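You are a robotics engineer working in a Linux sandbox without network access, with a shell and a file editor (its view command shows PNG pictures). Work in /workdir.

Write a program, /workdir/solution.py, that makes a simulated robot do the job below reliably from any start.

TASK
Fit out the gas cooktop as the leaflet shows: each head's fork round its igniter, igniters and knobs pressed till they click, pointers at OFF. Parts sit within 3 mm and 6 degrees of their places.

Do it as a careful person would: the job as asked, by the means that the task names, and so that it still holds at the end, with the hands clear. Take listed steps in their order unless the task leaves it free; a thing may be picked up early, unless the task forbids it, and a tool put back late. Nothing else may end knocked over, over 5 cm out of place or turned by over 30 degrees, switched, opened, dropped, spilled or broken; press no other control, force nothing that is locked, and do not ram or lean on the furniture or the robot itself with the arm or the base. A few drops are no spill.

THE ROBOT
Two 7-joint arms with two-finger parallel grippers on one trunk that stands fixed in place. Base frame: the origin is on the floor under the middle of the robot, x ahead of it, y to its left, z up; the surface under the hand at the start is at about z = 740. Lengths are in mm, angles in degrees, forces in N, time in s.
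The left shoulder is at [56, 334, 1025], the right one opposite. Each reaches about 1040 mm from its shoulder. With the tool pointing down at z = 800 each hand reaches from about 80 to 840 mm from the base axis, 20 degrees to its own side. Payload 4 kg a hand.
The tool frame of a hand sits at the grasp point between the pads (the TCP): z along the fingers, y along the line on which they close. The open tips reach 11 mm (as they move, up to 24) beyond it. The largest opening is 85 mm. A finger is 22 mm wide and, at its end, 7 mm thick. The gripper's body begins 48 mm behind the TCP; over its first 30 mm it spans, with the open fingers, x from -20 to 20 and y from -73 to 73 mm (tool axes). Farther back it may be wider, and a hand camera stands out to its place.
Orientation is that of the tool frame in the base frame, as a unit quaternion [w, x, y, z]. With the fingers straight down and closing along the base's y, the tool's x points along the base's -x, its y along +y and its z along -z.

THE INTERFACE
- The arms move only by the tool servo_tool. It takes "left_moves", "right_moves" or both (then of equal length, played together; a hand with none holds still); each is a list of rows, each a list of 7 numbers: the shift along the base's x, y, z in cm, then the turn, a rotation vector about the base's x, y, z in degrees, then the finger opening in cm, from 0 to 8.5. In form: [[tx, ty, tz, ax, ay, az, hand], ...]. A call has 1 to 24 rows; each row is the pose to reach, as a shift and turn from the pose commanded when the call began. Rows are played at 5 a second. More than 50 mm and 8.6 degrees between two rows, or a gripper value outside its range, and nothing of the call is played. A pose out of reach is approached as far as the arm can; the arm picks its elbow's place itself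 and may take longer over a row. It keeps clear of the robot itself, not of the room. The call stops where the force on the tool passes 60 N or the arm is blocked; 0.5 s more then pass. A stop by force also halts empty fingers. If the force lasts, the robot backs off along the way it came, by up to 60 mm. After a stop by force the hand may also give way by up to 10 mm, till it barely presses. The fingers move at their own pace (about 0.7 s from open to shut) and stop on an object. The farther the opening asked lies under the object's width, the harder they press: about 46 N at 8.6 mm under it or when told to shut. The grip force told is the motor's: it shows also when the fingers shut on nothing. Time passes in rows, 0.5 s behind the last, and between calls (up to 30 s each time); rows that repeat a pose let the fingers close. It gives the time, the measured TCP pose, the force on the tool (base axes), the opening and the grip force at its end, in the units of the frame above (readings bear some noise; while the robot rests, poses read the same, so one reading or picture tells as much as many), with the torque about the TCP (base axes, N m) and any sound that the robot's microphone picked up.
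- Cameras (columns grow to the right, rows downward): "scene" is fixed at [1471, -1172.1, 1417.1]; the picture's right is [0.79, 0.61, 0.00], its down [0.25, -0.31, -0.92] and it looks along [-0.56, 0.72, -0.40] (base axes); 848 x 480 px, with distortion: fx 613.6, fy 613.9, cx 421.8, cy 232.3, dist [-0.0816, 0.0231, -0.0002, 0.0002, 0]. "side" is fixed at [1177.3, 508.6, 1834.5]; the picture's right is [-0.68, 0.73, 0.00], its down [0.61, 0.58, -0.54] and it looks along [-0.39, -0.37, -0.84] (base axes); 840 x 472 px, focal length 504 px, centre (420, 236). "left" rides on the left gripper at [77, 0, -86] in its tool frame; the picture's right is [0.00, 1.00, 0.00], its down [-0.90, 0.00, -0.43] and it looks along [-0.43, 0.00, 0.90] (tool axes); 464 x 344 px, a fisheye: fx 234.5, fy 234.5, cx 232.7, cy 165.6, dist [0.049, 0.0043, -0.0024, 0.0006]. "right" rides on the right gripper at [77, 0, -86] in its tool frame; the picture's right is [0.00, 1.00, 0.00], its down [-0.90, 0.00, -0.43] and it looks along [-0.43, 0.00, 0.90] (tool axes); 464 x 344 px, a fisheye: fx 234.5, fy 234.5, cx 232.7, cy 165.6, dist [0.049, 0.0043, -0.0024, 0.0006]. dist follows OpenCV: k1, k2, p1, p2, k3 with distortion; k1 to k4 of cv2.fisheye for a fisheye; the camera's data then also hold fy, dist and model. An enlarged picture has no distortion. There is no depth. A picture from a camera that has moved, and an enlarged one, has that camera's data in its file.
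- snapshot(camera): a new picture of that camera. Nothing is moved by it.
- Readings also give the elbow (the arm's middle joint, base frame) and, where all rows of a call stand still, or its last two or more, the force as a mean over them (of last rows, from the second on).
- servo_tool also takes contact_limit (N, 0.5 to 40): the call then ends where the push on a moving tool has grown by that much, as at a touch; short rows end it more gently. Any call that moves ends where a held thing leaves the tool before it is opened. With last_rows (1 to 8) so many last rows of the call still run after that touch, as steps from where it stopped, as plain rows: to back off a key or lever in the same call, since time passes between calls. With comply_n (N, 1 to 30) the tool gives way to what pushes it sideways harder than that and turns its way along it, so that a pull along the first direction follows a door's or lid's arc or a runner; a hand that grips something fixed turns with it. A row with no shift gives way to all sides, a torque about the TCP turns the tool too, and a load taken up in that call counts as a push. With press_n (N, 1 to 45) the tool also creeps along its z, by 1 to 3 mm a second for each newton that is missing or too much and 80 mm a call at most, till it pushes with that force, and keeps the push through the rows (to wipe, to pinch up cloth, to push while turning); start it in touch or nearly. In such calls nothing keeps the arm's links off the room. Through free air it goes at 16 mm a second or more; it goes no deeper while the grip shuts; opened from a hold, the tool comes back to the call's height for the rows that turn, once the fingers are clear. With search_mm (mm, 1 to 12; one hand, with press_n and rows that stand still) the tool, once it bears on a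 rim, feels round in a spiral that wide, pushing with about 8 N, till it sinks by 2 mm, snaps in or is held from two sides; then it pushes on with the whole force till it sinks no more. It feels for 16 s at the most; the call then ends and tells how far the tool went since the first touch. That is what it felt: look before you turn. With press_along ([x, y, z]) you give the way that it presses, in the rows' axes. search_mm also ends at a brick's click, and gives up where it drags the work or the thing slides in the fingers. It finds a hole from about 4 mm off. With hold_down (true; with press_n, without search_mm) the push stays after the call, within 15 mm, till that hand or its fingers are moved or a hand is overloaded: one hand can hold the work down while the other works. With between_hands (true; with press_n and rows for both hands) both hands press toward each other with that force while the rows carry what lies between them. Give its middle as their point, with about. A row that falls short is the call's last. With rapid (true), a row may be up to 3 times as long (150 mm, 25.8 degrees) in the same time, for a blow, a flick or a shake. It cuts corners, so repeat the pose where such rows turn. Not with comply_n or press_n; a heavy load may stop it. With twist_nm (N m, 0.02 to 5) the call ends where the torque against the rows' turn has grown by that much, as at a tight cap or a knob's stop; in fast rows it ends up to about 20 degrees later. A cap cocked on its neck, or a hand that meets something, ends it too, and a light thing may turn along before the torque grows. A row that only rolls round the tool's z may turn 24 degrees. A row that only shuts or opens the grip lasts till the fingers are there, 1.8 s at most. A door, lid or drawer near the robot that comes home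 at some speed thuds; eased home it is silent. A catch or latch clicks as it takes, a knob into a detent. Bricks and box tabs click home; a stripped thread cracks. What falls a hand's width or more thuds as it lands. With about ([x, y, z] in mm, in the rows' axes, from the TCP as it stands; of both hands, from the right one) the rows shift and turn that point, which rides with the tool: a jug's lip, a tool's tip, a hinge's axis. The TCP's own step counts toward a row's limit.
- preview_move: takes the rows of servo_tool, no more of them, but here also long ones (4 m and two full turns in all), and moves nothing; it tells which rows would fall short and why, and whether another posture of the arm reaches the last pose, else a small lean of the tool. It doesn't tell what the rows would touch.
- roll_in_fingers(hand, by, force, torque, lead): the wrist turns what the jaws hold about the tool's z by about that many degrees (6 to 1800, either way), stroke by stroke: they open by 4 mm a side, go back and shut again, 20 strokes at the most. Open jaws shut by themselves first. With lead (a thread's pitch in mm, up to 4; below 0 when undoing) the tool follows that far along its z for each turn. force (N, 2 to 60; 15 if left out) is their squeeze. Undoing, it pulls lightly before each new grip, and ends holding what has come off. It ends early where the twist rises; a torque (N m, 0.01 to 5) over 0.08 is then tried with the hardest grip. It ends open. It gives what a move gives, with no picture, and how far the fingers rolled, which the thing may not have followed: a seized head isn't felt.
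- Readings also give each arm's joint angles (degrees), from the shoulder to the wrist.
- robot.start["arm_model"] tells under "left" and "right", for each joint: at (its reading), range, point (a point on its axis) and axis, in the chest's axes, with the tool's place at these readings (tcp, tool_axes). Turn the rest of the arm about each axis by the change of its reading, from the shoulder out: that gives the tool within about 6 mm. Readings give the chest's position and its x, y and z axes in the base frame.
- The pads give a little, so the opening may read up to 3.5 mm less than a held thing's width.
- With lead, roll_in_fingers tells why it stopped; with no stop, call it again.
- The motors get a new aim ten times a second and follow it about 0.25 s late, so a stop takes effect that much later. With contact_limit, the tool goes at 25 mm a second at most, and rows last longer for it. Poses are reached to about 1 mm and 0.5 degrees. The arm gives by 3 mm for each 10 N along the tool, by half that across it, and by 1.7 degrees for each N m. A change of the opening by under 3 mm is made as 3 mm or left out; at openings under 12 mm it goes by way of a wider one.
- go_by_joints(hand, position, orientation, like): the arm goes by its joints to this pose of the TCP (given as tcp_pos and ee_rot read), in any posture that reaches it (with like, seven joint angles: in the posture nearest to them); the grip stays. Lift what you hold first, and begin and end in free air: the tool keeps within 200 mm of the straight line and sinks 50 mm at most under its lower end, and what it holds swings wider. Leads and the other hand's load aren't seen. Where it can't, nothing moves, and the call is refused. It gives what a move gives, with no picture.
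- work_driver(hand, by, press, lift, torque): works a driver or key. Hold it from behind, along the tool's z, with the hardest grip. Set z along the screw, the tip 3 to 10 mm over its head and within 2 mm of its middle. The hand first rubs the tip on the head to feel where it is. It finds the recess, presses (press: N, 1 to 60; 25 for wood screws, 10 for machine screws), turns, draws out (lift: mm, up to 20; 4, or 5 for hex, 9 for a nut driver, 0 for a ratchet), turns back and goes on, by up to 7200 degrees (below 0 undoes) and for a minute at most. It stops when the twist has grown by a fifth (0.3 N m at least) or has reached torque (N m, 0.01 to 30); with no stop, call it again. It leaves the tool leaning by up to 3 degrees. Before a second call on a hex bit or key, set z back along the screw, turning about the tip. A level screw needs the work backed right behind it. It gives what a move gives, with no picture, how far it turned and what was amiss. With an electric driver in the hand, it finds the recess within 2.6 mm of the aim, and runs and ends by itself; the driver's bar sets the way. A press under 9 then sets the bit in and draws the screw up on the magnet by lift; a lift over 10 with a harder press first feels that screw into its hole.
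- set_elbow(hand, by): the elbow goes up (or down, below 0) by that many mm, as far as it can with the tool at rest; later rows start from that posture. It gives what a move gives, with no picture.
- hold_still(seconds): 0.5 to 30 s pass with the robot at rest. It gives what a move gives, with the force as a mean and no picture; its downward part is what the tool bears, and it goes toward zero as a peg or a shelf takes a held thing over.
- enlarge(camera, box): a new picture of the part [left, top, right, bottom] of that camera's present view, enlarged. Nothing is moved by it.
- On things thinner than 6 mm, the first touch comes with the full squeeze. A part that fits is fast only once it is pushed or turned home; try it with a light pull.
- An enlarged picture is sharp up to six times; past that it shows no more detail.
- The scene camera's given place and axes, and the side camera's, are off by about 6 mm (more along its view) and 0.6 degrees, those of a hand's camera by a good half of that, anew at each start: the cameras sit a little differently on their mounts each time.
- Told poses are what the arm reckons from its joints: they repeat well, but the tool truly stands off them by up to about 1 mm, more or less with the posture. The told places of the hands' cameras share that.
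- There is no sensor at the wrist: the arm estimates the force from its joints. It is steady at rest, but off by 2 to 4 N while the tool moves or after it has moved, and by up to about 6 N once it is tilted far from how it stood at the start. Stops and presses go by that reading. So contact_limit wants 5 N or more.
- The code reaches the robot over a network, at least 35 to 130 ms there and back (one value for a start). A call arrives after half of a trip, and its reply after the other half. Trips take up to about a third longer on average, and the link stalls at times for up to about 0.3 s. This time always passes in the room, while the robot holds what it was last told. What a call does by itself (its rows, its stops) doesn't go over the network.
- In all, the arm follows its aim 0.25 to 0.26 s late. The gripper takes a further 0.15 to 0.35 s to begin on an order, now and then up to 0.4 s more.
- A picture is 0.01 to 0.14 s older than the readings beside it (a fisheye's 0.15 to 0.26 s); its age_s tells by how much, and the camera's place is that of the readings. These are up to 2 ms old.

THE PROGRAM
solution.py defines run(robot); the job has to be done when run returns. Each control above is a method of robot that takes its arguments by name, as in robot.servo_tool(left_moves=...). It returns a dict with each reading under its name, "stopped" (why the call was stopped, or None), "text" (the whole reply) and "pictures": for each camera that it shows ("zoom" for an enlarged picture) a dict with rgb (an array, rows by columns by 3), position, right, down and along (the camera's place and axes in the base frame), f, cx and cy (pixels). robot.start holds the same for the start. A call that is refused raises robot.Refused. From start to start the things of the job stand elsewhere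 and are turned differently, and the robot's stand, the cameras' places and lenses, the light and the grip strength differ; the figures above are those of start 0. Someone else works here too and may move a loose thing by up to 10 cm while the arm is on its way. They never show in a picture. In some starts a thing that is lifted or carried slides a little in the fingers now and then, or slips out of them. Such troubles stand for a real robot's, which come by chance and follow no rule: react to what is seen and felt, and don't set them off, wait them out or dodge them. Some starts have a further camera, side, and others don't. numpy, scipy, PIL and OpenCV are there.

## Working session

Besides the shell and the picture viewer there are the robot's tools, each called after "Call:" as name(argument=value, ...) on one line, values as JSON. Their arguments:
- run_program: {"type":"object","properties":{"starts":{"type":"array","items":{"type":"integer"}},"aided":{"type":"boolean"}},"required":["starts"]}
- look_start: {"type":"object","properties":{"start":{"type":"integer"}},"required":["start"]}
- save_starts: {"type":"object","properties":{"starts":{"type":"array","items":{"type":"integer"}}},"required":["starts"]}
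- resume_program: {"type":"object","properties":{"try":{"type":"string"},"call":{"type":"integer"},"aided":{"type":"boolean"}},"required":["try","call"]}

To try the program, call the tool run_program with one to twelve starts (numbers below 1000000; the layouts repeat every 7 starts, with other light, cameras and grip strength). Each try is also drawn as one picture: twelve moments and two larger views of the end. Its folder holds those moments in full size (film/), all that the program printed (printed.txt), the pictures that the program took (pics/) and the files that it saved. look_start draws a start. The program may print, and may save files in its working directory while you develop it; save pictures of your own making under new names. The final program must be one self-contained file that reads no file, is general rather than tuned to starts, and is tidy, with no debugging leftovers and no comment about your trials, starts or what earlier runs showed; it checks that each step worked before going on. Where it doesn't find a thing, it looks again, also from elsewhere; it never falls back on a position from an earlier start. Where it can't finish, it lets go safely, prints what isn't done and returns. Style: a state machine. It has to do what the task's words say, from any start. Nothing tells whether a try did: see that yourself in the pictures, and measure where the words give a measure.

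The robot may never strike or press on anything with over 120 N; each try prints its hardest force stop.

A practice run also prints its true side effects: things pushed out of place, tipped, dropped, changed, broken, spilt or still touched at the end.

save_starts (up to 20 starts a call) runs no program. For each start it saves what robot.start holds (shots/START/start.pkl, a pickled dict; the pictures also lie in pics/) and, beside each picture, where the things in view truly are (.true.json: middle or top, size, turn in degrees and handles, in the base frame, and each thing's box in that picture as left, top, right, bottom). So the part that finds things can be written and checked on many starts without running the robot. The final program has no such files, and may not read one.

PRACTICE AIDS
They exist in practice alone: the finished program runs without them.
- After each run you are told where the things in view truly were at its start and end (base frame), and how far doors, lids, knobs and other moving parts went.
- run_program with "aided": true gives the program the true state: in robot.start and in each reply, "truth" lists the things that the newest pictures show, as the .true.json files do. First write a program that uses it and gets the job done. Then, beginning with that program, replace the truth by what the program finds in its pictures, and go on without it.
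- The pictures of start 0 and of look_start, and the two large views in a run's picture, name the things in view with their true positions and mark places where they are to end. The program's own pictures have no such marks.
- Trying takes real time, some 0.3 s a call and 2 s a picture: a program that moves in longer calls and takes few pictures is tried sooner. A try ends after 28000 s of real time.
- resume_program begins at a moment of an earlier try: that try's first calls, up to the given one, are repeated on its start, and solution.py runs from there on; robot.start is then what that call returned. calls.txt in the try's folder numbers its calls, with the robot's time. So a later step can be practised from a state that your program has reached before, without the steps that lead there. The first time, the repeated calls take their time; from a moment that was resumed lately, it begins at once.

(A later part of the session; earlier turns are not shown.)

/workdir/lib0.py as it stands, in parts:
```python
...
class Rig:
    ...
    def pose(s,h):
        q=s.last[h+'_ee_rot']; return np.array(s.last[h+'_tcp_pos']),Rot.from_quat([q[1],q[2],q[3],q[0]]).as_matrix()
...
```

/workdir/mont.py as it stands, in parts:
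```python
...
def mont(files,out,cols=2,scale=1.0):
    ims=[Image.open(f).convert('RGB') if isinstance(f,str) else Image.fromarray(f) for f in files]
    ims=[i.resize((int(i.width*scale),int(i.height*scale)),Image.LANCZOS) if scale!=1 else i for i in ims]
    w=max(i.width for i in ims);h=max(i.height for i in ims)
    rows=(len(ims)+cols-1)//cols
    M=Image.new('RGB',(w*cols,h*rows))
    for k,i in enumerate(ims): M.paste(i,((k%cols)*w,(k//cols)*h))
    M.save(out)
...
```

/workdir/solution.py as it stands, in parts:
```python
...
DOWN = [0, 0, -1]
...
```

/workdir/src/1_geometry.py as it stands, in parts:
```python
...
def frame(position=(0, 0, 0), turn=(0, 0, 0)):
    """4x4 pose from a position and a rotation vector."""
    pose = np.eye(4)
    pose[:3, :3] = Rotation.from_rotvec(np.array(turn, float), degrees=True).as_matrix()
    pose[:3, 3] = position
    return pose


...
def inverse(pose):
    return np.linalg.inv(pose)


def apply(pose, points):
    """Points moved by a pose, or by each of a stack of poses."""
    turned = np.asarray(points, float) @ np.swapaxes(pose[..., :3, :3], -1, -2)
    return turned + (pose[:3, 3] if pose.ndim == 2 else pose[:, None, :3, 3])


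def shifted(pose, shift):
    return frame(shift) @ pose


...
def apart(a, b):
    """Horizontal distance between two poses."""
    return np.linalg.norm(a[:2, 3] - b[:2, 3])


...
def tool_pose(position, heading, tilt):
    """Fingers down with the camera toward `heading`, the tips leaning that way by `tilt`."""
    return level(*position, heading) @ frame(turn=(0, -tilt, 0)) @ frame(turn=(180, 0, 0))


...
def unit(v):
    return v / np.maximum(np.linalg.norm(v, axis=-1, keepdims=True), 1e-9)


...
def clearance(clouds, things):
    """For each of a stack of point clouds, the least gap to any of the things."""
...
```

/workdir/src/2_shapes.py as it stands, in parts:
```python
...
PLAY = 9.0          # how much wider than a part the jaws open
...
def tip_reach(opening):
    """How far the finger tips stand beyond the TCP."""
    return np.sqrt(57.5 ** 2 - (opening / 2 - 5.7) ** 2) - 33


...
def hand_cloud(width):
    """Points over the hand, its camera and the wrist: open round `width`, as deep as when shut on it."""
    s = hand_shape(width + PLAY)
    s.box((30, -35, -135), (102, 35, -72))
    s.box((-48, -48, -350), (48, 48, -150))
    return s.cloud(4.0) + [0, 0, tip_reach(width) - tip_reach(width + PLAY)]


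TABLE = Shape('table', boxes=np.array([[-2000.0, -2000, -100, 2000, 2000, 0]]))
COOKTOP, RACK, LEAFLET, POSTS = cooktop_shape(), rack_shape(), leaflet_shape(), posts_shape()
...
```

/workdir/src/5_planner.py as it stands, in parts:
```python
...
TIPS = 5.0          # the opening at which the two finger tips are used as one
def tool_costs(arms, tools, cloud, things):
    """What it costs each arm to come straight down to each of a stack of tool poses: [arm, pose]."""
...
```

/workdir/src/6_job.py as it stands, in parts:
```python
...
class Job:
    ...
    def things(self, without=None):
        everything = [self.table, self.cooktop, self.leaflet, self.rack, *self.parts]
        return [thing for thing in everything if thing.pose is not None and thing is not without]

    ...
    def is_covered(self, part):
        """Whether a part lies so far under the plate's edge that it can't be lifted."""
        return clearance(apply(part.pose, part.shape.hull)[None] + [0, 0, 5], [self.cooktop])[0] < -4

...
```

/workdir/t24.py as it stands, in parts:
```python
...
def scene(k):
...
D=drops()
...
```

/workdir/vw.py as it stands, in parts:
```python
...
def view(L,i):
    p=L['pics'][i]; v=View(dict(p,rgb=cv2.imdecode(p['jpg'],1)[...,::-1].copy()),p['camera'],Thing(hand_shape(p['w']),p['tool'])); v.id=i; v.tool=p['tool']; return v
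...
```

```bash
cd /workdir && sed -n 331,560p src/6*; cat hook.py; cat exp/drop.py
```

```text
        if part.shape.bands and spots and not self.is_covered(part):
            plan = plan_righting(self.rested(part), self.arms, others, spots)
            if plan:
                cost, arm, grasp, end = plan
                return Move(cost, part, Seat('relay', part.shape, inverse(self.cooktop.pose) @ end, 0), arm, grasp)
        cost, arm, tool, stroke = plan_drag(part, self.arms, others)
        return Move(cost, part, None, arm, inverse(part.pose) @ tool, stroke=stroke)

    # ------------------------------------------------------------ states

    def set_up(self):
        for arm in self.arms:
            if not any(arm.unfold(self.home(arm)) for _ in range(3)):
                return self.report
            if not arm.calibrate():
                arm.follow([shifted(self.home(arm), (60, arm.side * 60, -60))])
                arm.calibrate()
        return self.find_cooktop

    def find_cooktop(self):
        beside, above = [arm.picture(WIDE) for arm in self.arms], []
        for x in (600, 680, 540):
            for arm in self.arms:
                self.travel(arm, tool_pose((x, arm.side * 90, self.over_table(300)), -20 * arm.side, 10))
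                above.append(arm.picture(WIDE))
            plan = Plan(above, (350, -350), (1000, 350), 3)
            self.cooktop.pose = plan.matches(COOKTOP, self.over_table(PLATE), np.arange(60, 120, 1.5), 1)[0][1]
            if fit(self.cooktop, above, (5, 5, 8, 0.01, 0.01, 2), windows=(5, 3, 2)) > 0.5:
                break
        else:
            return self.finish
        self.table.pose = level(0, 0, self.cooktop.pose[2, 3] - PLATE)
        poses = [self.cooktop.pose @ level(x, 280 + y, -PLATE, yaw)
                 for x in spread(180, 8) for y in spread(32, 8) for yaw in spread(9, 3)]
        choose_sheet(self.leaflet, beside + above, poses, [self.cooktop])
        return self.survey

    def survey(self):
        """Look over the table from one place after another, until every part's place is known."""
        places = [(540, 430, 10), (720, 430, 20)], [(400, 450, 5), (600, 260, 10), (780, 300, 25), (640, 560, 15)]
        for group, arm in itertools.product(places, self.arms[::-1]):
            for x, y, tilt in group:
                if any(part.pose is None for part in self.parts):
                    self.travel(arm, tool_pose((x, arm.side * y, self.over_table(320)), 0, tilt))
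                    self.scan(arm)
        return self.hunt

    def hunt(self):
        """Search the next spot for a missing part, which may lie in any attitude and on anything."""
        part = next((part for part in self.loose() if part.pose is None and self.unsearched[part]), None)
        if not part:
            return self.choose_move
        shape, last_seen = part.shape, len(self.unsearched[part]) > len(SEARCH_SPOTS)
        spot, found = self.ground(self.unsearched[part].pop(0)) + [0, 0, 10], []
        arm, views = self.look_round(spot, 180, 330, 2)
        if not views:
            return self.hunt
        self.verify(arm, views[-1])
        reach, step = (120, 2) if shape is GRATE else (40, 1.25)
        for shift in itertools.product(spread(120 - reach, 80), repeat=2):
            tile = find_anyhow(shape, views, spot[:2] + shift, reach, self.over_table(np.arange(5, 115, 9)), step,
                               self.things())
            found += best_few(shape, tile, self.things(), 3, 25, 180)
        found.sort(key=lambda item: item[0] * (np.linalg.norm(shape.middle(item[1]) - spot) / 500 - 1))
        likely = [shape.middle(pose) for _, pose in best_few(shape, found, self.things(), 2 + last_seen, 25, 180)]
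        any(self.inspect(part, place) for place in likely + [spot] * last_seen)
        return self.hunt

    def lose(self, part):
        self.forget(part)
        return self.hunt

    def choose_move(self):
        """Take the next step of the leaflet: go on with the part last handled, or else with the one best at hand."""
        step = next(([s for s in step if not s.part] for step in self.steps if not all(s.part for s in step)), [])
        last, moves = self.move and self.move.part, []
        for shape in {seat.shape: None for seat in step}:
            parts = [part for part in self.loose()
                     if part.shape is shape and part.pose is not None and self.tries[part] < MOST_TRIES]
            options = [[self.best_move(part, seat) for part in parts] for seat in step if seat.shape is shape]
            pairs = linear_sum_assignment([[min(move.cost, 99) for move in row] for row in options])
            moves += [options[row][column] for row, column in zip(*pairs)]
        moves.sort(key=lambda move: (not (move.part is last and (move.cost < 99 or lean_of(last.pose) > 4)), move.cost))
        for move in moves:
            self.move = move if np.isfinite(move.cost) else self.rescue(move.part)
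            if np.isfinite(self.move.cost):
                self.tries[move.part] += 1
                return self.approach if self.move.seat else self.drag
        return self.finish

    def drag(self):
        move, arm, part = self.move, self.move.arm, self.move.part
        pose, arm.opening = part.pose @ move.grasp, TIPS
        if self.travel(arm, raised(pose, 40)) and arm.lower(pose, [16, 7]) and not arm.feel(raised(pose, -6), 2, 6):
            arm.stroke(move.stroke)
            part.pose = shifted(part.pose, move.stroke)
        arm.snags.append(pose)
        arm.follow([raised(arm.pose, 12)], 4)
        arm.follow([raised(arm.pose, LOOK)])
        return self.lose(part)

    def approach(self):
        move, arm, part = self.move, self.move.arm, self.move.part
        arm.opening = min(part.shape.width + PLAY, 85)
        if not self.travel(arm, raised(part.pose @ move.grasp, LOOK)):
            self.park(arm)
            return self.choose_move
        turn = 180 if part.shape.symmetry == 360 and lean_of(part.pose) < 25 else 12
        if not self.sight(part, self.close_up(arm, part), 5, turn):
            return self.lose(part)
        return self.grasp if alike(part.pose, move.origin, 5, 6) else self.choose_move

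    def grasp(self):
        move, arm, part = self.move, self.move.arm, self.move.part
        pose = part.pose @ move.grasp
        tips = apply(pose, self.grasps[part.shape].cloud)[:, 2].min()
        top = apply(part.pose, part.shape.hull)[:, 2].max() - tips
        if arm.lower(pose, [top + 14, top + 4]) and arm.feel(pose, 5):
            arm.grip(0)
            move.held = inverse(arm.pose) @ part.pose
            move.held[1, 3] = inverse(move.grasp)[1, 3]
            if self.holding() and arm.follow([raised(pose, 20)], 6) and self.see_held():
                return self.carry
        arm.snags.append(pose)
        return self.put_back

    def put_back(self):
        """Set whatever is still held down where it came from, and look for the part anew."""
        move, arm, part = self.move, self.move.arm, self.move.part
        pose = move.origin @ inverse(move.held)
        if self.holding() and self.travel(arm, raised(pose, 20), part):
            arm.feel(raised(pose, -1), 3)
            part.pose = move.origin
        arm.grip(part.shape.width + PLAY)
        arm.follow([raised(arm.pose, LOOK)])
        return self.lose(part)

    def carry(self):
        """Bring the part near its seat, to where the camera sees the seat beyond it."""
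        move, arm, part, seat = self.move, self.move.arm, self.move.part, self.move.seat
        heading = np.radians(heading_of(self.goal()))
        back = part.shape.width / 2 + 14 if seat.entry and part.shape.size < 50 else 0
        pose = shifted(self.goal(), (-back * np.cos(heading), -back * np.sin(heading), seat.entry + 30))
        arrived = self.travel(arm, pose, part)
        if not (self.see_held() and arrived):
            return self.put_back
        if seat.entry:
            self.see_seat(arm, seat)
        return self.align

    def align(self):
        move, arm, entry = self.move, self.move.arm, self.move.seat.entry
        for _ in range(3):
            goal = self.goal()
            arrived = (arm.follow([raised(goal, max(arm.pose[2, 3] - goal[2, 3], entry + 22))], 20)
                       and arm.lower(goal, [entry + 13, entry + 5]))
            if not (self.see_held() and arrived):
                return self.put_back
            if np.linalg.norm((self.goal() - goal)[:3, 3] * [1, 1, 0.3]) < 1:
                break
        return self.seat_part

    def seat_part(self):
        move, arm, seat = self.move, self.move.arm, self.move.seat
        goal, arm.clicked = self.goal(), False
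        arm.feel(raised(goal, -1.5), 2.5)
        for remedy in (lambda: arm.press(8), arm.probe):
            if seat.entry and self.holding() and arm.pose[2, 3] - goal[2, 3] > (3.5 if seat.clicks else 2.5):
                remedy()
        if seat.clicks and self.holding() and not arm.clicked:
            arm.press(0.55 * arm.squeeze)
        return self.release

    def release(self):
        arm, part = self.move.arm, self.move.part
        part.pose = arm.pose @ self.move.held
        arm.grip(part.shape.width + PLAY)
        arm.follow([raised(arm.pose, 30), raised(arm.pose, LOOK)], 25)
        return self.check

    def check(self):
        move, arm, part, seat = self.move, self.move.arm, self.move.part, self.move.seat
        views, others, place = self.close_up(arm, part), self.near(part), self.place(seat, move.turn)
        choose(part, views, [*around(part.pose, 2, 0.5), *around(place, 2, 0.5)], 0.3, others)
        if fit(part, views, (1, 1, 1, 1.5, 1.5, 2), others, windows=(0.9, 0.6)) < 0.4:
            return self.lose(part)
        off = inverse(place) @ part.pose
        if lean_of(part.pose) < 3:
            part.pose = upright(part.pose)
        turned = abs(yaw_of(off)) if part.shape.symmetry > 5 else 0
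        if apart(place, part.pose) < 2.2 and abs(off[2, 3]) < 3 and max(lean_of(off), turned) < 4:
            if not seat.clicks or arm.clicked:
                seat.part = part
            elif move.pushes:
                return self.push_home
        return self.choose_move

    def push_home(self):
        """Press a part that has not clicked yet with the finger tips, which can push harder than the grip."""
        move, arm, part = self.move, self.move.arm, self.move.part
        arm.grip(TIPS)
        pose = self.goal()
        top = apply(part.pose, (0, 0, part.shape.probe[1]))
        pose = shifted(pose, top - apply(pose, (-10, 0, tip_reach(TIPS))))
        arm.lower(pose, [16, 7])
        arm.feel(raised(pose, -2), 2.5)
        while move.pushes and not arm.clicked:
            arm.press(move.pushes.pop(0))
        arm.follow([raised(pose, 20)], 25)
        arm.opening = part.shape.width + PLAY
        arm.follow([raised(self.goal(), LOOK)], 25)
        return self.check

    def finish(self):
        for arm in self.arms:
            self.travel(arm, self.home(arm))
        return self.report

    def report(self):
        undone = [seat.name for seat in self.seats if not seat.part]
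        print('Not done: ' + ', '.join(undone) if undone else 'The cooktop is fitted out.')


def run(robot):
    Job(robot).run()


# ======== development hook
import pickle as _pk, time as _tm, traceback as _tb, os as _os
np.set_printoptions(precision=2,suppress=True,linewidth=250)
_L=open('log.txt','w'); _S=dict(t=0,n=0,truth=None,job=None,state='',pics=[],call=0)
def _log(*a): print(*a,file=_L,flush=True)
def _pv(T): return np.r_[T[:3,3],yaw_of(T),lean_of(T)]
def _six(T): return np.r_[T[:3,3],Rotation.from_matrix(T[:3,:3]).as_rotvec(degrees=True)]
_read=Arm.read
def read(self,r):
    _read(self,r); _S['t']=r['t']
    if r.get('truth'): _S['truth']=r['truth']
Arm.read=read
_servo=Arm.servo
def servo(self,poses,**o):
    ok=_servo(self,poses,**o); d=(self.pose-poses[-1])[:3,3]; r=_S['last']
    _log('   #%d %.1f %s n%d %s'%(_S['call'],_S['t'],self.name[0],len(poses),o or ''),self.pose[:3,3].round(1),'h%.0f t%.0f'%(heading_of(self.pose),180-lean_of(self.pose)),'err',d.round(1),'%.1f'%np.linalg.norm(turn_between(self.pose,poses[-1])),'F',r[self.name+'_ft_force'],'w',self.width,self.squeeze,'q',self.joints.round(),'el',np.round(r[self.name+'_elbow']),r.get('heard') or '',self.stopped or '',[l for l in r['text'].split('\n') if not l.startswith(('left','right','chest','t:','heard','stopped','truth'))] or '')
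    return ok
Arm.servo=servo
class _Spy:
    def __init__(s,r): s._r=r
    def __getattr__(s,k):
        f=getattr(s._r,k)
        if k in('start','Refused'): return f
        def g(**kw):
            r=f(**kw); _S['call']+=1
            if k!='enlarge': _S['last']=r
            if r.get('truth'): _S['truth']=r['truth']
            if k=='enlarge': _S['pic']=r['pictures']['zoom']
            return r
        return g
_picture=Arm.picture
def picture(self,box):
    v=_picture(self,box); p=_S['pic']; v.id=len(_S['pics'])
    _S['pics'].append(dict(jpg=cv2.imencode('.jpg',np.ascontiguousarray(p['rgb'][...,::-1]),[cv2.IMWRITE_JPEG_QUALITY,97,cv2.IMWRITE_JPEG_SAMPLING_FACTOR,cv2.IMWRITE_JPEG_SAMPLING_FACTOR_444])[1],f=p['f'],cx=p['cx'],cy=p['cy'],camera=v.camera,tool=self.pose,w=self.width,state=_S['state'],call=_S['call'],truth=_S['truth']))
    return v
Arm.picture=picture
_fit=fit; _F=[]
_TN={'grate':'pan grate','knob':'burner knob','cooktop':'gas cooktop',**{k+' head':k+' burner head' for k in BURNERS},**{k+' cap':k+' burner cap' for k in BURNERS}}
def fit(thing,views,sigma,others=(),axes=None,*a,**kw):
    p0=thing.pose; q=_fit(thing,views,sigma,others,axes,*a,**kw)
    if _S.get('quiet'): return q
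    tr=_vs(thing)
    _F.append(dict(name=thing.shape.name,before=p0,after=thing.pose,q=q,views=[v.id for v in views],state=_S['state'],others=[(o.shape.name,o.pose) for o in others],sigma=sigma,axes=axes))
    _log('      fit%d %s v%s q%.2f'%(len(_F)-1,thing.shape.name,[v.id for v in views],q),_pv(thing.pose).round(1),tr)
    return q
_held=Job.see_held
def see_held(self,*a,**k):
    ok=_held(self,*a,**k); m=self.move; _log('      held',ok,_six(m.grasp@m.held).round(2)); return ok
Job.see_held=see_held
_settle=settle
def settle(*a):
    _S['quiet']=True
    try: return _settle(*a)
    finally: _S['quiet']=False
def _vs(thing):
    T=[t for t in (_S['truth'] or []) if t['name']==_TN.get(thing.shape.name,thing.shape.name)]
    if not T: return ''
    c=apply(thing.pose,(0,8.5 if 'head' in thing.shape.name else 0,getattr(thing.shape,'height',-28)/2)); t=min(T,key=lambda t:np.linalg.norm(c-t['centre']))
    return '| vs truth %s yaw %.1f tilt %s'%((c-t['centre']).round(1),wrap(yaw_of(thing.pose)-t['yaw'],max(getattr(thing.shape,'symmetry',360),1)),t.get('tilt'))
_inspect=Job.inspect
def inspect(self,part,spot):
    n=len(_S['pics']); ok=_inspect(self,part,spot); V=list(range(n,len(_S['pics'])))
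    _S.setdefault('insp',[]).append(dict(name=part.shape.name,spot=spot,views=V,things=[(o.shape.name,o.pose) for o in self.things(part)],pose=part.pose,truth=_S['truth']))
    _log('   INSPECT%d'%(len(_S['insp'])-1),part.shape.name,spot.round(),'v',V,ok,*([_pv(part.pose).round(1),_vs(part)] if ok else [])); return ok
Job.inspect=inspect
_forget=Job.forget
def forget(self,part): _log('   FORGET',part.shape.name,_pv(part.pose).round()); _forget(self,part)
Job.forget=forget
_T0=_tm.time()
def _wrap(name):
    f=getattr(Job,name)
    def g(self):
        _S['state']=name; m=self.move; c0=_tm.process_time(); n=len(_S['pics'])
        _log('%s t=%.0f real=%.0f'%(name.upper(),_S['t'],_tm.time()-_T0),*([m.seat.name if m.seat else 'drag %s'%m.stroke.round(),'/',m.part.shape.name,'/',m.arm.name,'lean %.0f'%lean_of(m.part.pose),'cost %.1f'%m.cost] if name in('approach','drag') else []))
        if name=='choose_move': _S.setdefault('scenes',[]).append(dict(call=_S['call'],t=_S['t'],things=[(o.shape.name,o.pose) for o in self.things()],seated=[s.name for s in self.seats if s.part]))
        try: nxt=f(self)
        except self.robot.Refused as e: _log('   REFUSED',str(e)[:300]); raise
        if name=='check' and m.part.pose is not None: _log('   RESULT',m.seat.name,'OK' if m.seat.part else 'NOT','click' if m.arm.clicked and m.seat.clicks else '',_pv(inverse(self.place(m.seat,m.turn))@m.part.pose).round(1))
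        if name in('survey','hunt') and any(p.pose is None for p in self.parts): _log('   lost:',[p.shape.name for p in self.parts if p.pose is None],'views',n,len(_S['pics']))
        if name=='find_cooktop' and self.leaflet.pose is not None: _log('   leaflet',_pv(self.leaflet.pose),'table',self.over_table(0))
        return nxt
    g.__name__=name; setattr(Job,name,g)
def _hook():
    for n in 'set_up find_cooktop survey hunt choose_move drag approach grasp put_back carry align seat_part release check push_home finish report'.split(): _wrap(n)
def run(robot):
    _hook()
    try: Job(_Spy(robot)).run()
    except BaseException: _log(_tb.format_exc()); raise
    finally: _pk.dump(dict(pics=_S['pics'],fits=_F,insp=_S.get('insp'),scenes=_S.get('scenes')),open('log.pkl','wb'))

# ======== drop experiment
import random
_rng=random.Random(); _D=[]
def _tt(part,near):
    T=[t for t in _S['truth'] if t['name']==_TN.get(part.shape.name,part.shape.name)]
    return T
_carry=Job.carry
def carry(self):
    move,arm,part,seat=self.move,self.move.arm,self.move.part,self.move.seat
    T0=_tt(part,0); k=int(np.argmin([np.linalg.norm(np.array(t['centre'][:2])-part.pose[:2,3]) for t in T0]))
    listed=np.linalg.norm(np.array(T0[k]['centre'][:2])-part.pose[:2,3])<15
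    if not listed or self.tries[part]>2 or _rng.random()>(0.9 if self.tries[part]==1 else 0.5): return _carry(self)
    other=self.arms[arm is self.arms[0]]
    if other.pose[1,3]*other.side<400 or other.pose[2,3]<self.table+280: other.follow(route(other.pose,self.home(other),hand_cloud(other.opening-PLAY),self.things()))
    heading=np.radians(heading_of(self.goal())); back=0 if part.shape.size>50 else part.shape.width/2+14
    pose=shifted(self.goal(),(-back*np.cos(heading),-back*np.sin(heading),seat.entry+30))
    cloud=np.vstack([hand_cloud(arm.width-PLAY),apply(move.held,part.shape.cloud(8))])
    rows=[];last=arm.pose
    for p in route(arm.pose,pose,cloud,self.things(part)): rows+=leg(last,p,35); last=p
    n=_rng.randrange(len(rows)); rows=(rows+[last]*4)[:n+4]
    if len(rows)>24: arm.servo(rows[:-12]); n-=len(rows)-12; rows=rows[-12:]
    R=[np.r_[(p-arm.pose)[:3,3]/10,turn_between(arm.pose,p),0 if i<n else min(8.5,part.shape.width/10+2)].tolist() for i,p in enumerate(rows)]
    arm.read(self.robot.servo_tool(**{arm.name+'_moves':R})); arm.opening=min(85,part.shape.width+20)
    at=rows[n+1]@move.held; arm.follow([raised(arm.pose,LOOK)]); arm.opening=85.
    def over(x,y,z,dy=0):
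        h=np.degrees(np.arctan2(y-arm.shoulder[1],x-arm.shoulder[0]))
        P=np.array([tool_pose((x,y,z),h,t)@frame((-b,dy,0)) for t in TILTS for b in (0,40,80)])
        return P[np.argmin(arm.strain(P)+np.tile([0,.5,1.5],len(TILTS)))]
    part.pose=None; V=[]
    for dy in (-45,45):
        self.travel(arm,over(*at[:2,3],self.table+230,dy)); V.append(arm.picture(WIDE).id)
    t=min(_tt(part,0),key=lambda t:min([np.linalg.norm(np.array(t['centre'])-o['centre']) for j,o in enumerate(T0) if j!=k]+[1e3])<2 or -1)
    c=np.array(t['centre'],float); C=[]
    if c[2]>700 and abs(c[1])<700:
        for dy in (-35,35):
            self.travel(arm,over(c[0],c[1],c[2]+(110 if part.shape.size<60 else 150),dy)); C+=[v.id for v in arm.look(c,part.shape.size+25)]
    _log('DROP',part.shape.name,'from',_pv(at).round(0),'to',c,'yaw',t['yaw'],'tilt',t.get('tilt'),'size',t['size'],V,C)
    _D.append(dict(name=part.shape.name,at=at,truth=t,wide=V,close=C,things=[(o.shape.name,o.pose) for o in self.things()])); _pk.dump(_D,open('drops.pkl','wb'))
    if c[2]>700 and t.get('tilt',0)<6:
        part.pose=level(c[0],c[1],c[2]-part.shape.height/2,t['yaw'])@level(0,-8.5 if 'head' in part.shape.name else 0,0); return self.choose_move
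    self.parts.remove(part); dead=[s for s in self.seats if s.shape is part.shape and not s.part][:1]
    for _ in range(2): dead+=[s for s in self.seats if s.under in dead and s not in dead]
    self.steps=[[s for s in st if s not in dead] for st in self.steps]; self.seats=[s for s in self.seats if s not in dead]
    return self.choose_move
Job.carry=carry
```

```bash
cd /workdir && cat t24.py t12.py dr.py t32.py odd.sh sm.sh mv.sh
```

```text
import sys,os
from t32 import *
from dr import drops,view
def mid(t): return apply(t.pose,(0,8.5 if 'head' in t.shape.name else 0,t.shape.height/2))
def scene(k):
    d=D[k]; s=SH[d['name']]; r=R(); r.start=pickle.load(open(f'shots/0/start.pkl','rb')); j=Job(r)
    for a,b in d['things']:
        if a in('cooktop','leaflet','rack'): getattr(j,a).pose=b
        else: next(p for p in j.parts if p.shape.name==a and p.pose is None).pose=b
    j.table.pose=level(0,0,j.cooktop.pose[2,3]-46); kin(j); part=next(p for p in j.parts if p.shape is s and p.pose is None)
    f=f'v/pose{k}.npy'
    if not os.path.exists(f):
        V=[view(d['L'],i) for i in d['close']]; c=np.array(d['truth']['centre'],float); oth=j.things()
        F=find_anyhow(s,V,c[:2]+[2,-3],15,c[2]+spread(12,6),2 if s is GRATE else .8,oth); T=[Thing(s,p) for _,p in best_few(s,F,oth,20,3,12)]
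        if k==34:
            T=[Thing(s,shifted(p,c-s.middle(p))) for p in [level(0,0,0,a)@frame(turn=(0,90,0)) for a in range(0,360,20)]]
        for t in T: settle(t,V,oth)
        t=max(T,key=lambda t:agreement(t,V,oth)*could_rest(t,oth,4)); np.save(f,t.pose); print('  fitted',(mid(t)-c).round(1),'lean %.0f'%lean_of(t.pose),d['truth']['tilt'],agreement(t,V,oth).round())
    part.pose=np.load(f); return j,part
D=drops()
if __name__=='__main__':
  for k in map(int,sys.argv[1:]):
    j,part=scene(k); seat=next(s for s in j.seats if s.shape is part.shape); print(k,part.shape.name,part.shape.middle(part.pose).round(),'axis',part.pose[:3,2].round(2))
    for n in range(6):
        t0=time.time(); m=min([j.best_move(part,s) for s in j.seats if s.shape is part.shape],key=lambda m:m.cost)
        if not np.isfinite(m.cost): m=j.rescue(part)
        j.move=m; a=part.pose@m.grasp
        if not np.isfinite(m.cost): print('   STUCK'); break
        if m.seat:
            b=j.place(m.seat,m.turn); print('   %s %s cost %.1f pick h%.0f t%.0f -> h%.0f t%.0f lean %.0f at'%(m.seat.name,m.arm.name,m.cost,heading_of(a),tilt_of(a),heading_of(b@m.grasp),tilt_of(b@m.grasp),lean_of(b)),b[:3,3].round(),'%.0fs'%(time.time()-t0),flush=True); play(j,False); m.seat.part=None
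            if lean_of(b)<70: break
        else: print('   drag',m.arm.name,'cost %.1f h%.0f t%.0f'%(m.cost,heading_of(a),tilt_of(a)),m.stroke.round(),'%.0fs'%(time.time()-t0),flush=True); ax=unit(part.pose[:3,2]*[1,1,0]); al=ax*(ax@m.stroke); part.pose=shifted(part.pose,al+(m.stroke-al)/2 if part.shape is IGNITER else m.stroke)
exec(open('/workdir/dev.py').read().replace('[1-3]','[1-6]'))
TN={'pan grate':GRATE,'burner knob':KNOB,'wok ring':WOK_RING,'flame ring':FLAME_RING,'igniter':IGNITER,**{k+' burner head':HEADS[k] for k in BURNERS},**{k+' burner cap':CAPS[k] for k in BURNERS}}
LEAF={0:(394,-75),1:(398,3),2:(419,-26),3:(400,0),4:(420,-27),5:(425,-120),6:(423,34)}
class R: pass
def world(s):
    r=R(); r.start=pickle.load(open(f'shots/{s}/start.pkl','rb')); j=Job(r)
    for t in things(s):
        if t['name']=='gas cooktop': j.cooktop.pose=level(*t['centre'][:2],786,t['yaw']); continue
        sh=TN[t['name']]; p=next(p for p in j.parts if p.shape is sh and p.pose is None)
        p.pose=level(*t['centre'][:2],746.5 if sh is IGNITER else 740,t['yaw'])@level(0,-8.5 if 'head' in sh.name else 0,0)
    for p in j.parts:
        if p.pose is None: p.pose=level(695,275,746.5) if p.shape is IGNITER else level(790,440,740,110)
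    j.rack.pose=level(740,275,740); j.leaflet.pose=level(LEAF[s][0]+15,LEAF[s][1],740,90)
    return j
def kin(j):
    """make the arms move kinematically"""
    for arm in j.arms:
        def servo(poses,arm=arm,**o):
            q=arm.joints.astype(float); arm.least=getattr(arm,'least',1e3)
            for row in list(poses)+[poses[-1]]*2:
                tool,pts,ax=arm.chain(q); S=np.c_[np.cross(ax,tool[:3,3]-pts)/1000,ax]; e=np.r_[(row-tool)[:3,3]/1000,np.radians(turn_between(tool,row))]
                q=q+np.degrees(S@np.linalg.solve(S.T@S+1e-4*np.eye(6),e)); arm.least=min(arm.least,arm.room(pts[[3]],pts[[5]])[0])
            arm.joints=q; arm.pose=arm.chain(q)[0]; arm.stopped=None; return True
        def unfold(pose,arm=arm,quiet=False):
            if not quiet: print('     UNFOLD',arm.name,(arm.joints-READY_JOINTS).round())
            arm.joints=np.array(READY_JOINTS,float); arm.servo([pose]*3); return True
        arm.servo=servo; arm.unfold=unfold; unfold(j.home(arm),quiet=True); arm.least=1e3
def play(j,verbose=True):
    m=j.move; arm=m.arm; a=m.part.pose@m.grasp; arm.least=1e3; arm.opening=arm.width=min(85,m.part.shape.width+PLAY); ok=[j.travel(arm,raised(a,LOOK))]; ok+=[arm.follow([a])]; qa=arm.joints
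    b=j.goal(); arm.opening=0; arm.width=m.part.shape.width; arm.follow([raised(a,20)]); ok+=[j.travel(arm,raised(b,m.seat.entry+30),m.part)]; ok+=[arm.follow([b])]; qb=arm.joints; arm.follow([raised(b,LOOK)])
    if verbose or not all(ok): print('  %-14s %-10s %-5s cost %.1f tilt %2.0f %2.0f head %4.0f %4.0f'%(m.seat.name,m.part.shape.name[-10:],arm.name,m.cost,tilt_of(a),tilt_of(b),heading_of(a),heading_of(b)),a[:3,3].round(),'J3 %.0f J6 %.0f %.0f room %.0f'%(qb[2],qa[5],qb[5],arm.least),'' if all(ok) else ok)
    m.part.pose=j.place(m.seat,m.turn); m.seat.part=m.part; return all(ok)
if __name__=='__main__':
  for s in map(int,sys.argv[1:]):
    j=world(s); kin(j); print('start',s,j.arms[0].joints.round(),j.arms[1].joints.round()); t0=time.time(); n=0; least=1e3
    for k in range(25):
        if j.choose_move()!=j.approach: break
        play(j,len(sys.argv)<3); n+=1; least=min(least,j.move.arm.least)
    print([s.name for s in j.seats if not s.part],n,'moves, least room %.0f, %.0fs'%(least,time.time()-t0))
exec(open('vw.py').read().split("if __name__")[0])
def drops():
    out=[]
    for f in sorted(glob.glob('runs/*/drops.pkl')):
        L=load(f.split('/')[1])
        for d in pickle.load(open(f,'rb')): d['L']=L; d['run']=f.split('/')[1]; out.append(d)
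    return out
if __name__=='__main__':
    ims=[]
    for k,d in enumerate(drops()):
        if d['truth']['tilt']>int(sys.argv[1]) and d['close']:
            im=(view(d['L'],d['close'][0]).rgb**.8*255).astype(np.uint8); im=cv2.resize(im,None,fx=380/max(im.shape),fy=380/max(im.shape),interpolation=cv2.INTER_AREA)
            cv2.putText(im,'%d %s t%d'%(k,d['name'],d['truth']['tilt']),(4,14),0,.5,(255,0,0)); ims.append(im)
    mont(ims,'v/a.png',5)
import sys
exec(open('t12.py').read().split("if __name__")[0]); SH={s.name:s for s in [COOKTOP,RACK,LEAFLET,IGNITER,FLAME_RING,KNOB,GRATE,WOK_RING,*HEADS.values(),*CAPS.values()]}
def rebuild(things,seated=()):
    r=R(); r.start=pickle.load(open(f'shots/0/start.pkl','rb')); j=Job(r)
    for a,b in things:
        if a in('cooktop','leaflet','rack','table'): getattr(j,a).pose=b
        else: next(p for p in j.parts if p.shape.name==a and p.pose is None).pose=b
    j.table.pose=level(0,0,j.cooktop.pose[2,3]-46)
    for s in j.seats:
        if s.name in seated: s.part=min([p for p in j.parts if p.shape is s.shape and p.pose is not None],key=lambda p:apart(p.pose,j.place(s)))
    kin(j); return j
def scene_at(run,t):
    L=pickle.load(open(f'runs/{run}/log.pkl','rb')); s=min(L['scenes'],key=lambda s:abs(s['t']-t)); return rebuild(s['things'],s['seated'])
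if __name__=='__main__':
    j=scene_at('015_start33',164); part=next(p for p in j.parts if p.pose is not None and lean_of(p.pose)>45)
    print([j.place(s)[:3,3].round() for s in j.free_spots(part)])
    for n in range(4):
        t0=time.time(); m=j.move=j.rescue(part); print(m.cost,lean_of(j.place(m.seat)),'%.1fs'%(time.time()-t0)); play(j); m.seat.part=None
        if lean_of(part.pose)<45: break
#!/bin/bash
# only the moves that were not plain
for d in "$@"; do ./sm.sh $d | grep -v -E '^t=[0-9]+ [a-z ]+ cost [0-9.]+ OK( click)? \[[^]]*\]$' | grep -v '^$'; cat runs/$d/printed.txt | tail -2; done
#!/bin/bash
# one line per move
for d in "$@"; do echo "== $d"; awk '/^(APPROACH|DRAG)/{s=$0; sub(/^[A-Z]* /,"",s); sub(/real=[0-9]* /,"",s); sub(/lean 0 /,"",s); n=split(s,a,"/"); printf "\n%s %s", a[1], a[3]; next} /RESULT/{s=$0; sub(/.*(OK|NOT)/,"",s); printf " %s%s", ($0~/ OK /?"OK":"NOT"), s} /^PUT_BACK/{printf " PUT_BACK"} /^PUSH_HOME/{printf " PUSH"} /search_mm/{printf " probe"} /left the tool/{printf " SLIP"} /  held False/{printf " heldF"} /^DROP/{printf " DROP"} /FORGET/{printf " FORGET(%s)",$2} /INSPECT/{printf " insp%s", ($0~/True/?"+":"-")} /REFUSED/{printf " REFUSED"} /lost: \[.+\]/{printf " hunt"} /Traceback/{printf " CRASH"} END{print ""}' runs/$d/log.txt | tr -s ' '; tail -1 runs/$d/log.txt | cut -c1-60; done
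#!/bin/bash
# mv.sh run n [from-state] [to-state]
awk -v N=$2 '/^APPROACH/{n++} n==N' runs/$1/log.txt | sed -n "/^${3:-APPROACH}/,/^${4:-CHOOSE}/p" | sed -e 's/ q \[[^]]*\]//' -e "s/\['stops so far[^]]*\]//" -e 's/; the commanded pose.*measured one//' -e "s/'press_along': \[0, 0, -1\], //" -e "s/'contact_limit'/cl/" | tr -s ' ' | cut -c1-${W:-170}
```

```bash
cd /workdir && cat > t33.py <<'E'
import sys; sys.argv=sys.argv[:1]
from t24 import *
j,part=scene(34); others=j.things(part)
print(part.pose.round(2), j.cooktop.pose.round(2), j.is_covered(part))
print('local',apply(inverse(j.cooktop.pose),apply(part.pose,[(0,0,0),(0,0,16),(0,0,32)])).round(1))
for t in others:
    if t.shape not in(TABLE,COOKTOP,LEAFLET) and apart(t.pose,part.pose)<150: print(t.shape.name,t.pose[:3,3].round(),apply(inverse(j.cooktop.pose),t.pose[:3,3]).round())
d=D[34]
ims=[(view(d['L'],i).rgb**.8*255).astype(np.uint8) for i in d['close']+d['wide']]
mont([cv2.resize(im,(500,500)) for im in ims],'v/a.png',2)
E
python3 t33.py
```

```text
[[ -0.     0.45  -0.89 756.07]
 [  0.    -0.89  -0.45 214.82]
 [ -1.    -0.     0.   746.7 ]
 [  0.     0.     0.     1.  ]] [[  0.02  -1.    -0.   689.47]
 [  1.     0.02  -0.   -13.48]
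 [  0.    -0.     1.   784.99]
 [  0.     0.     0.     1.  ]] True
local [[229.3 -63.  -38.3]
 [221.9 -48.8 -38.3]
 [214.4 -34.7 -38.3]]
rack [740. 274. 737.] [288. -46. -48.]
knob [870. 291. 740.] [ 308. -176.  -45.]
knob [775. 344. 740.] [359. -79. -45.]
```

View /workdir/v/a.png

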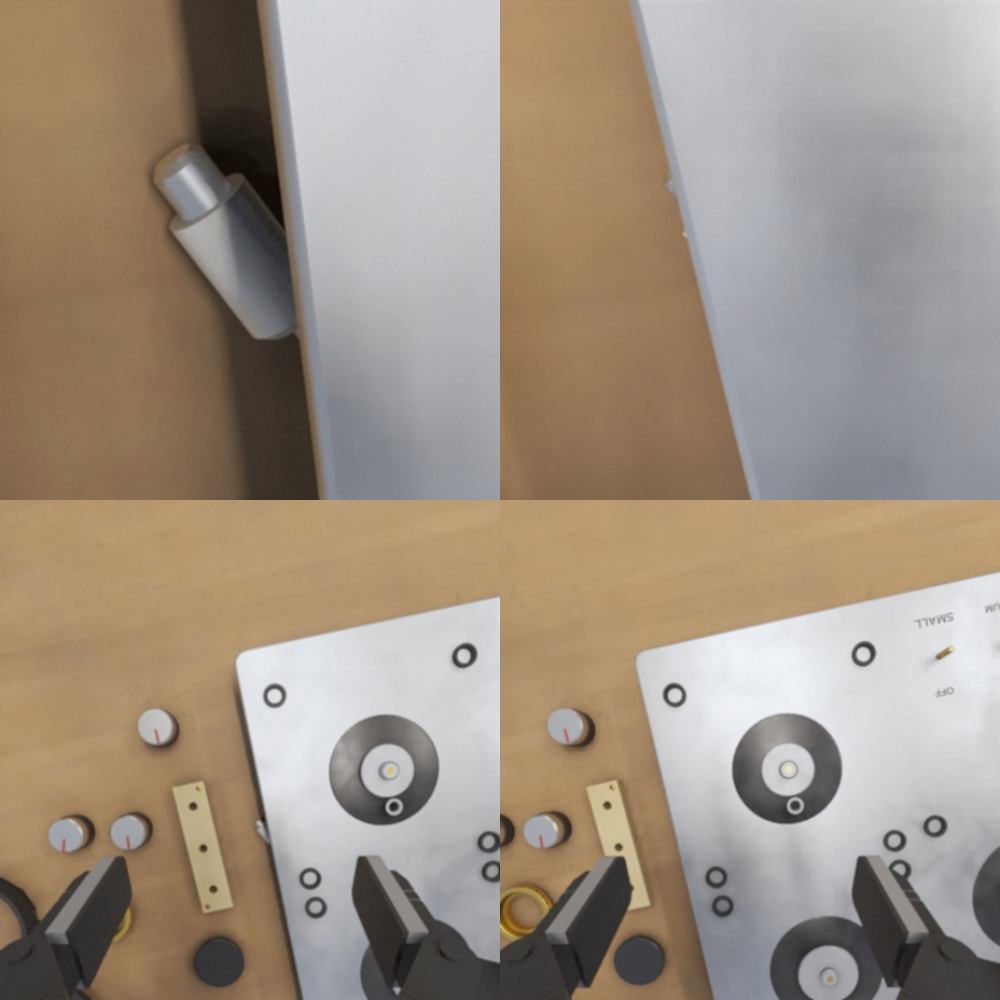

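```bash
cd /workdir && cat > t33.py <<'E'
import sys; sys.argv=sys.argv[:1]
from t24 import *
j,part=scene(34); things=j.things(part); arms=j.arms
hull, middle, axis = apply(part.pose, part.shape.hull), part.shape.middle(part.pose), part.pose[:3, 2]
along = unit(axis * [1, 1, 0])
steps, axes = np.array([*itertools.product((-35, 0, 35), (-6, 0, 6))]), [along, np.cross(along, DOWN)]
shifts, strokes = steps @ axes, steps * [1, 2] @ axes 
solid = [thing for thing in things if thing.shape is not TABLE]
room = [clearance(hull + [0, 0, 3] + shifts[:, None] * share, solid).clip(-30, 25) for share in (0, 0.5, 1)]
print(np.c_[steps,np.transpose(room)].round(1))
gain = np.where(room[1] > np.minimum(room[0], 1) - 1.5, room[2] - room[0], -np.inf)
stroke, tops = strokes[gain.argmax()], hull[hull[:, 2] > hull[:, 2].max() - 1]
print(stroke,apply(inverse(part.pose),tops).round(1))
tops = tops[::1 + len(tops) // 12]
tops = tops + 3 * unit((middle - tops) * [1, 1, 0])
ways = [(0, -8), (0, 0), (0, 8), (15, 10), (30, 10)]
tools = np.array([tool_pose(top, heading, tilt) @ frame((across, 0, -tip_reach(TIPS))) for top in tops for heading in range(-105, 106, 15) for tilt, across in ways])
for share in (0,1):
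    c=tool_costs(arms, shifted(tools, stroke * share), hand_cloud(TIPS - PLAY), things); print(np.isfinite(c).sum(1),c.min(1))
    for t in things:
        g=clearance(apply(shifted(tools, stroke * share),hand_cloud(TIPS - PLAY)),[t]); 
        if g.min()<1: print(t.shape.name,(g>1).sum(),len(g),g.max())
E
python3 t33.py
```

```text
[[-35.   -6.   -8.5   2.4  13.2]
 [-35.    0.   -8.5  -0.3   7.9]
 [-35.    6.   -8.5  -2.9   2.6]
 [  0.   -6.   -8.5  -5.8  -3.2]
 [  0.    0.   -8.5  -8.5  -8.5]
 [  0.    6.   -8.5 -11.1 -13.8]
 [ 35.   -6.   -8.5 -14.  -19.5]
 [ 35.    0.   -8.5 -16.6 -24.8]
 [ 35.    6.   -8.5 -19.3 -30. ]]
[25.77 26.55  0.  ] [[-5.3  3.   7. ]
 [-6.  -0.8  7. ]
 [-5.3  3.3 26.7]
 [-6.2 -0.4 26.7]
 [-5.3  3.3  7.3]
 [-6.2 -0.4  7.3]]
[4 0] [6.11  inf]
cooktop 4 450 2.015015026368758
[151   0] [0.01  inf]
cooktop 447 450 288.3482643133918
```

```bash
cd /workdir && python3 t24.py 34
```

```text
34 igniter [741. 207. 747.] axis [-0.89 -0.45  0.  ]
   STUCK
```

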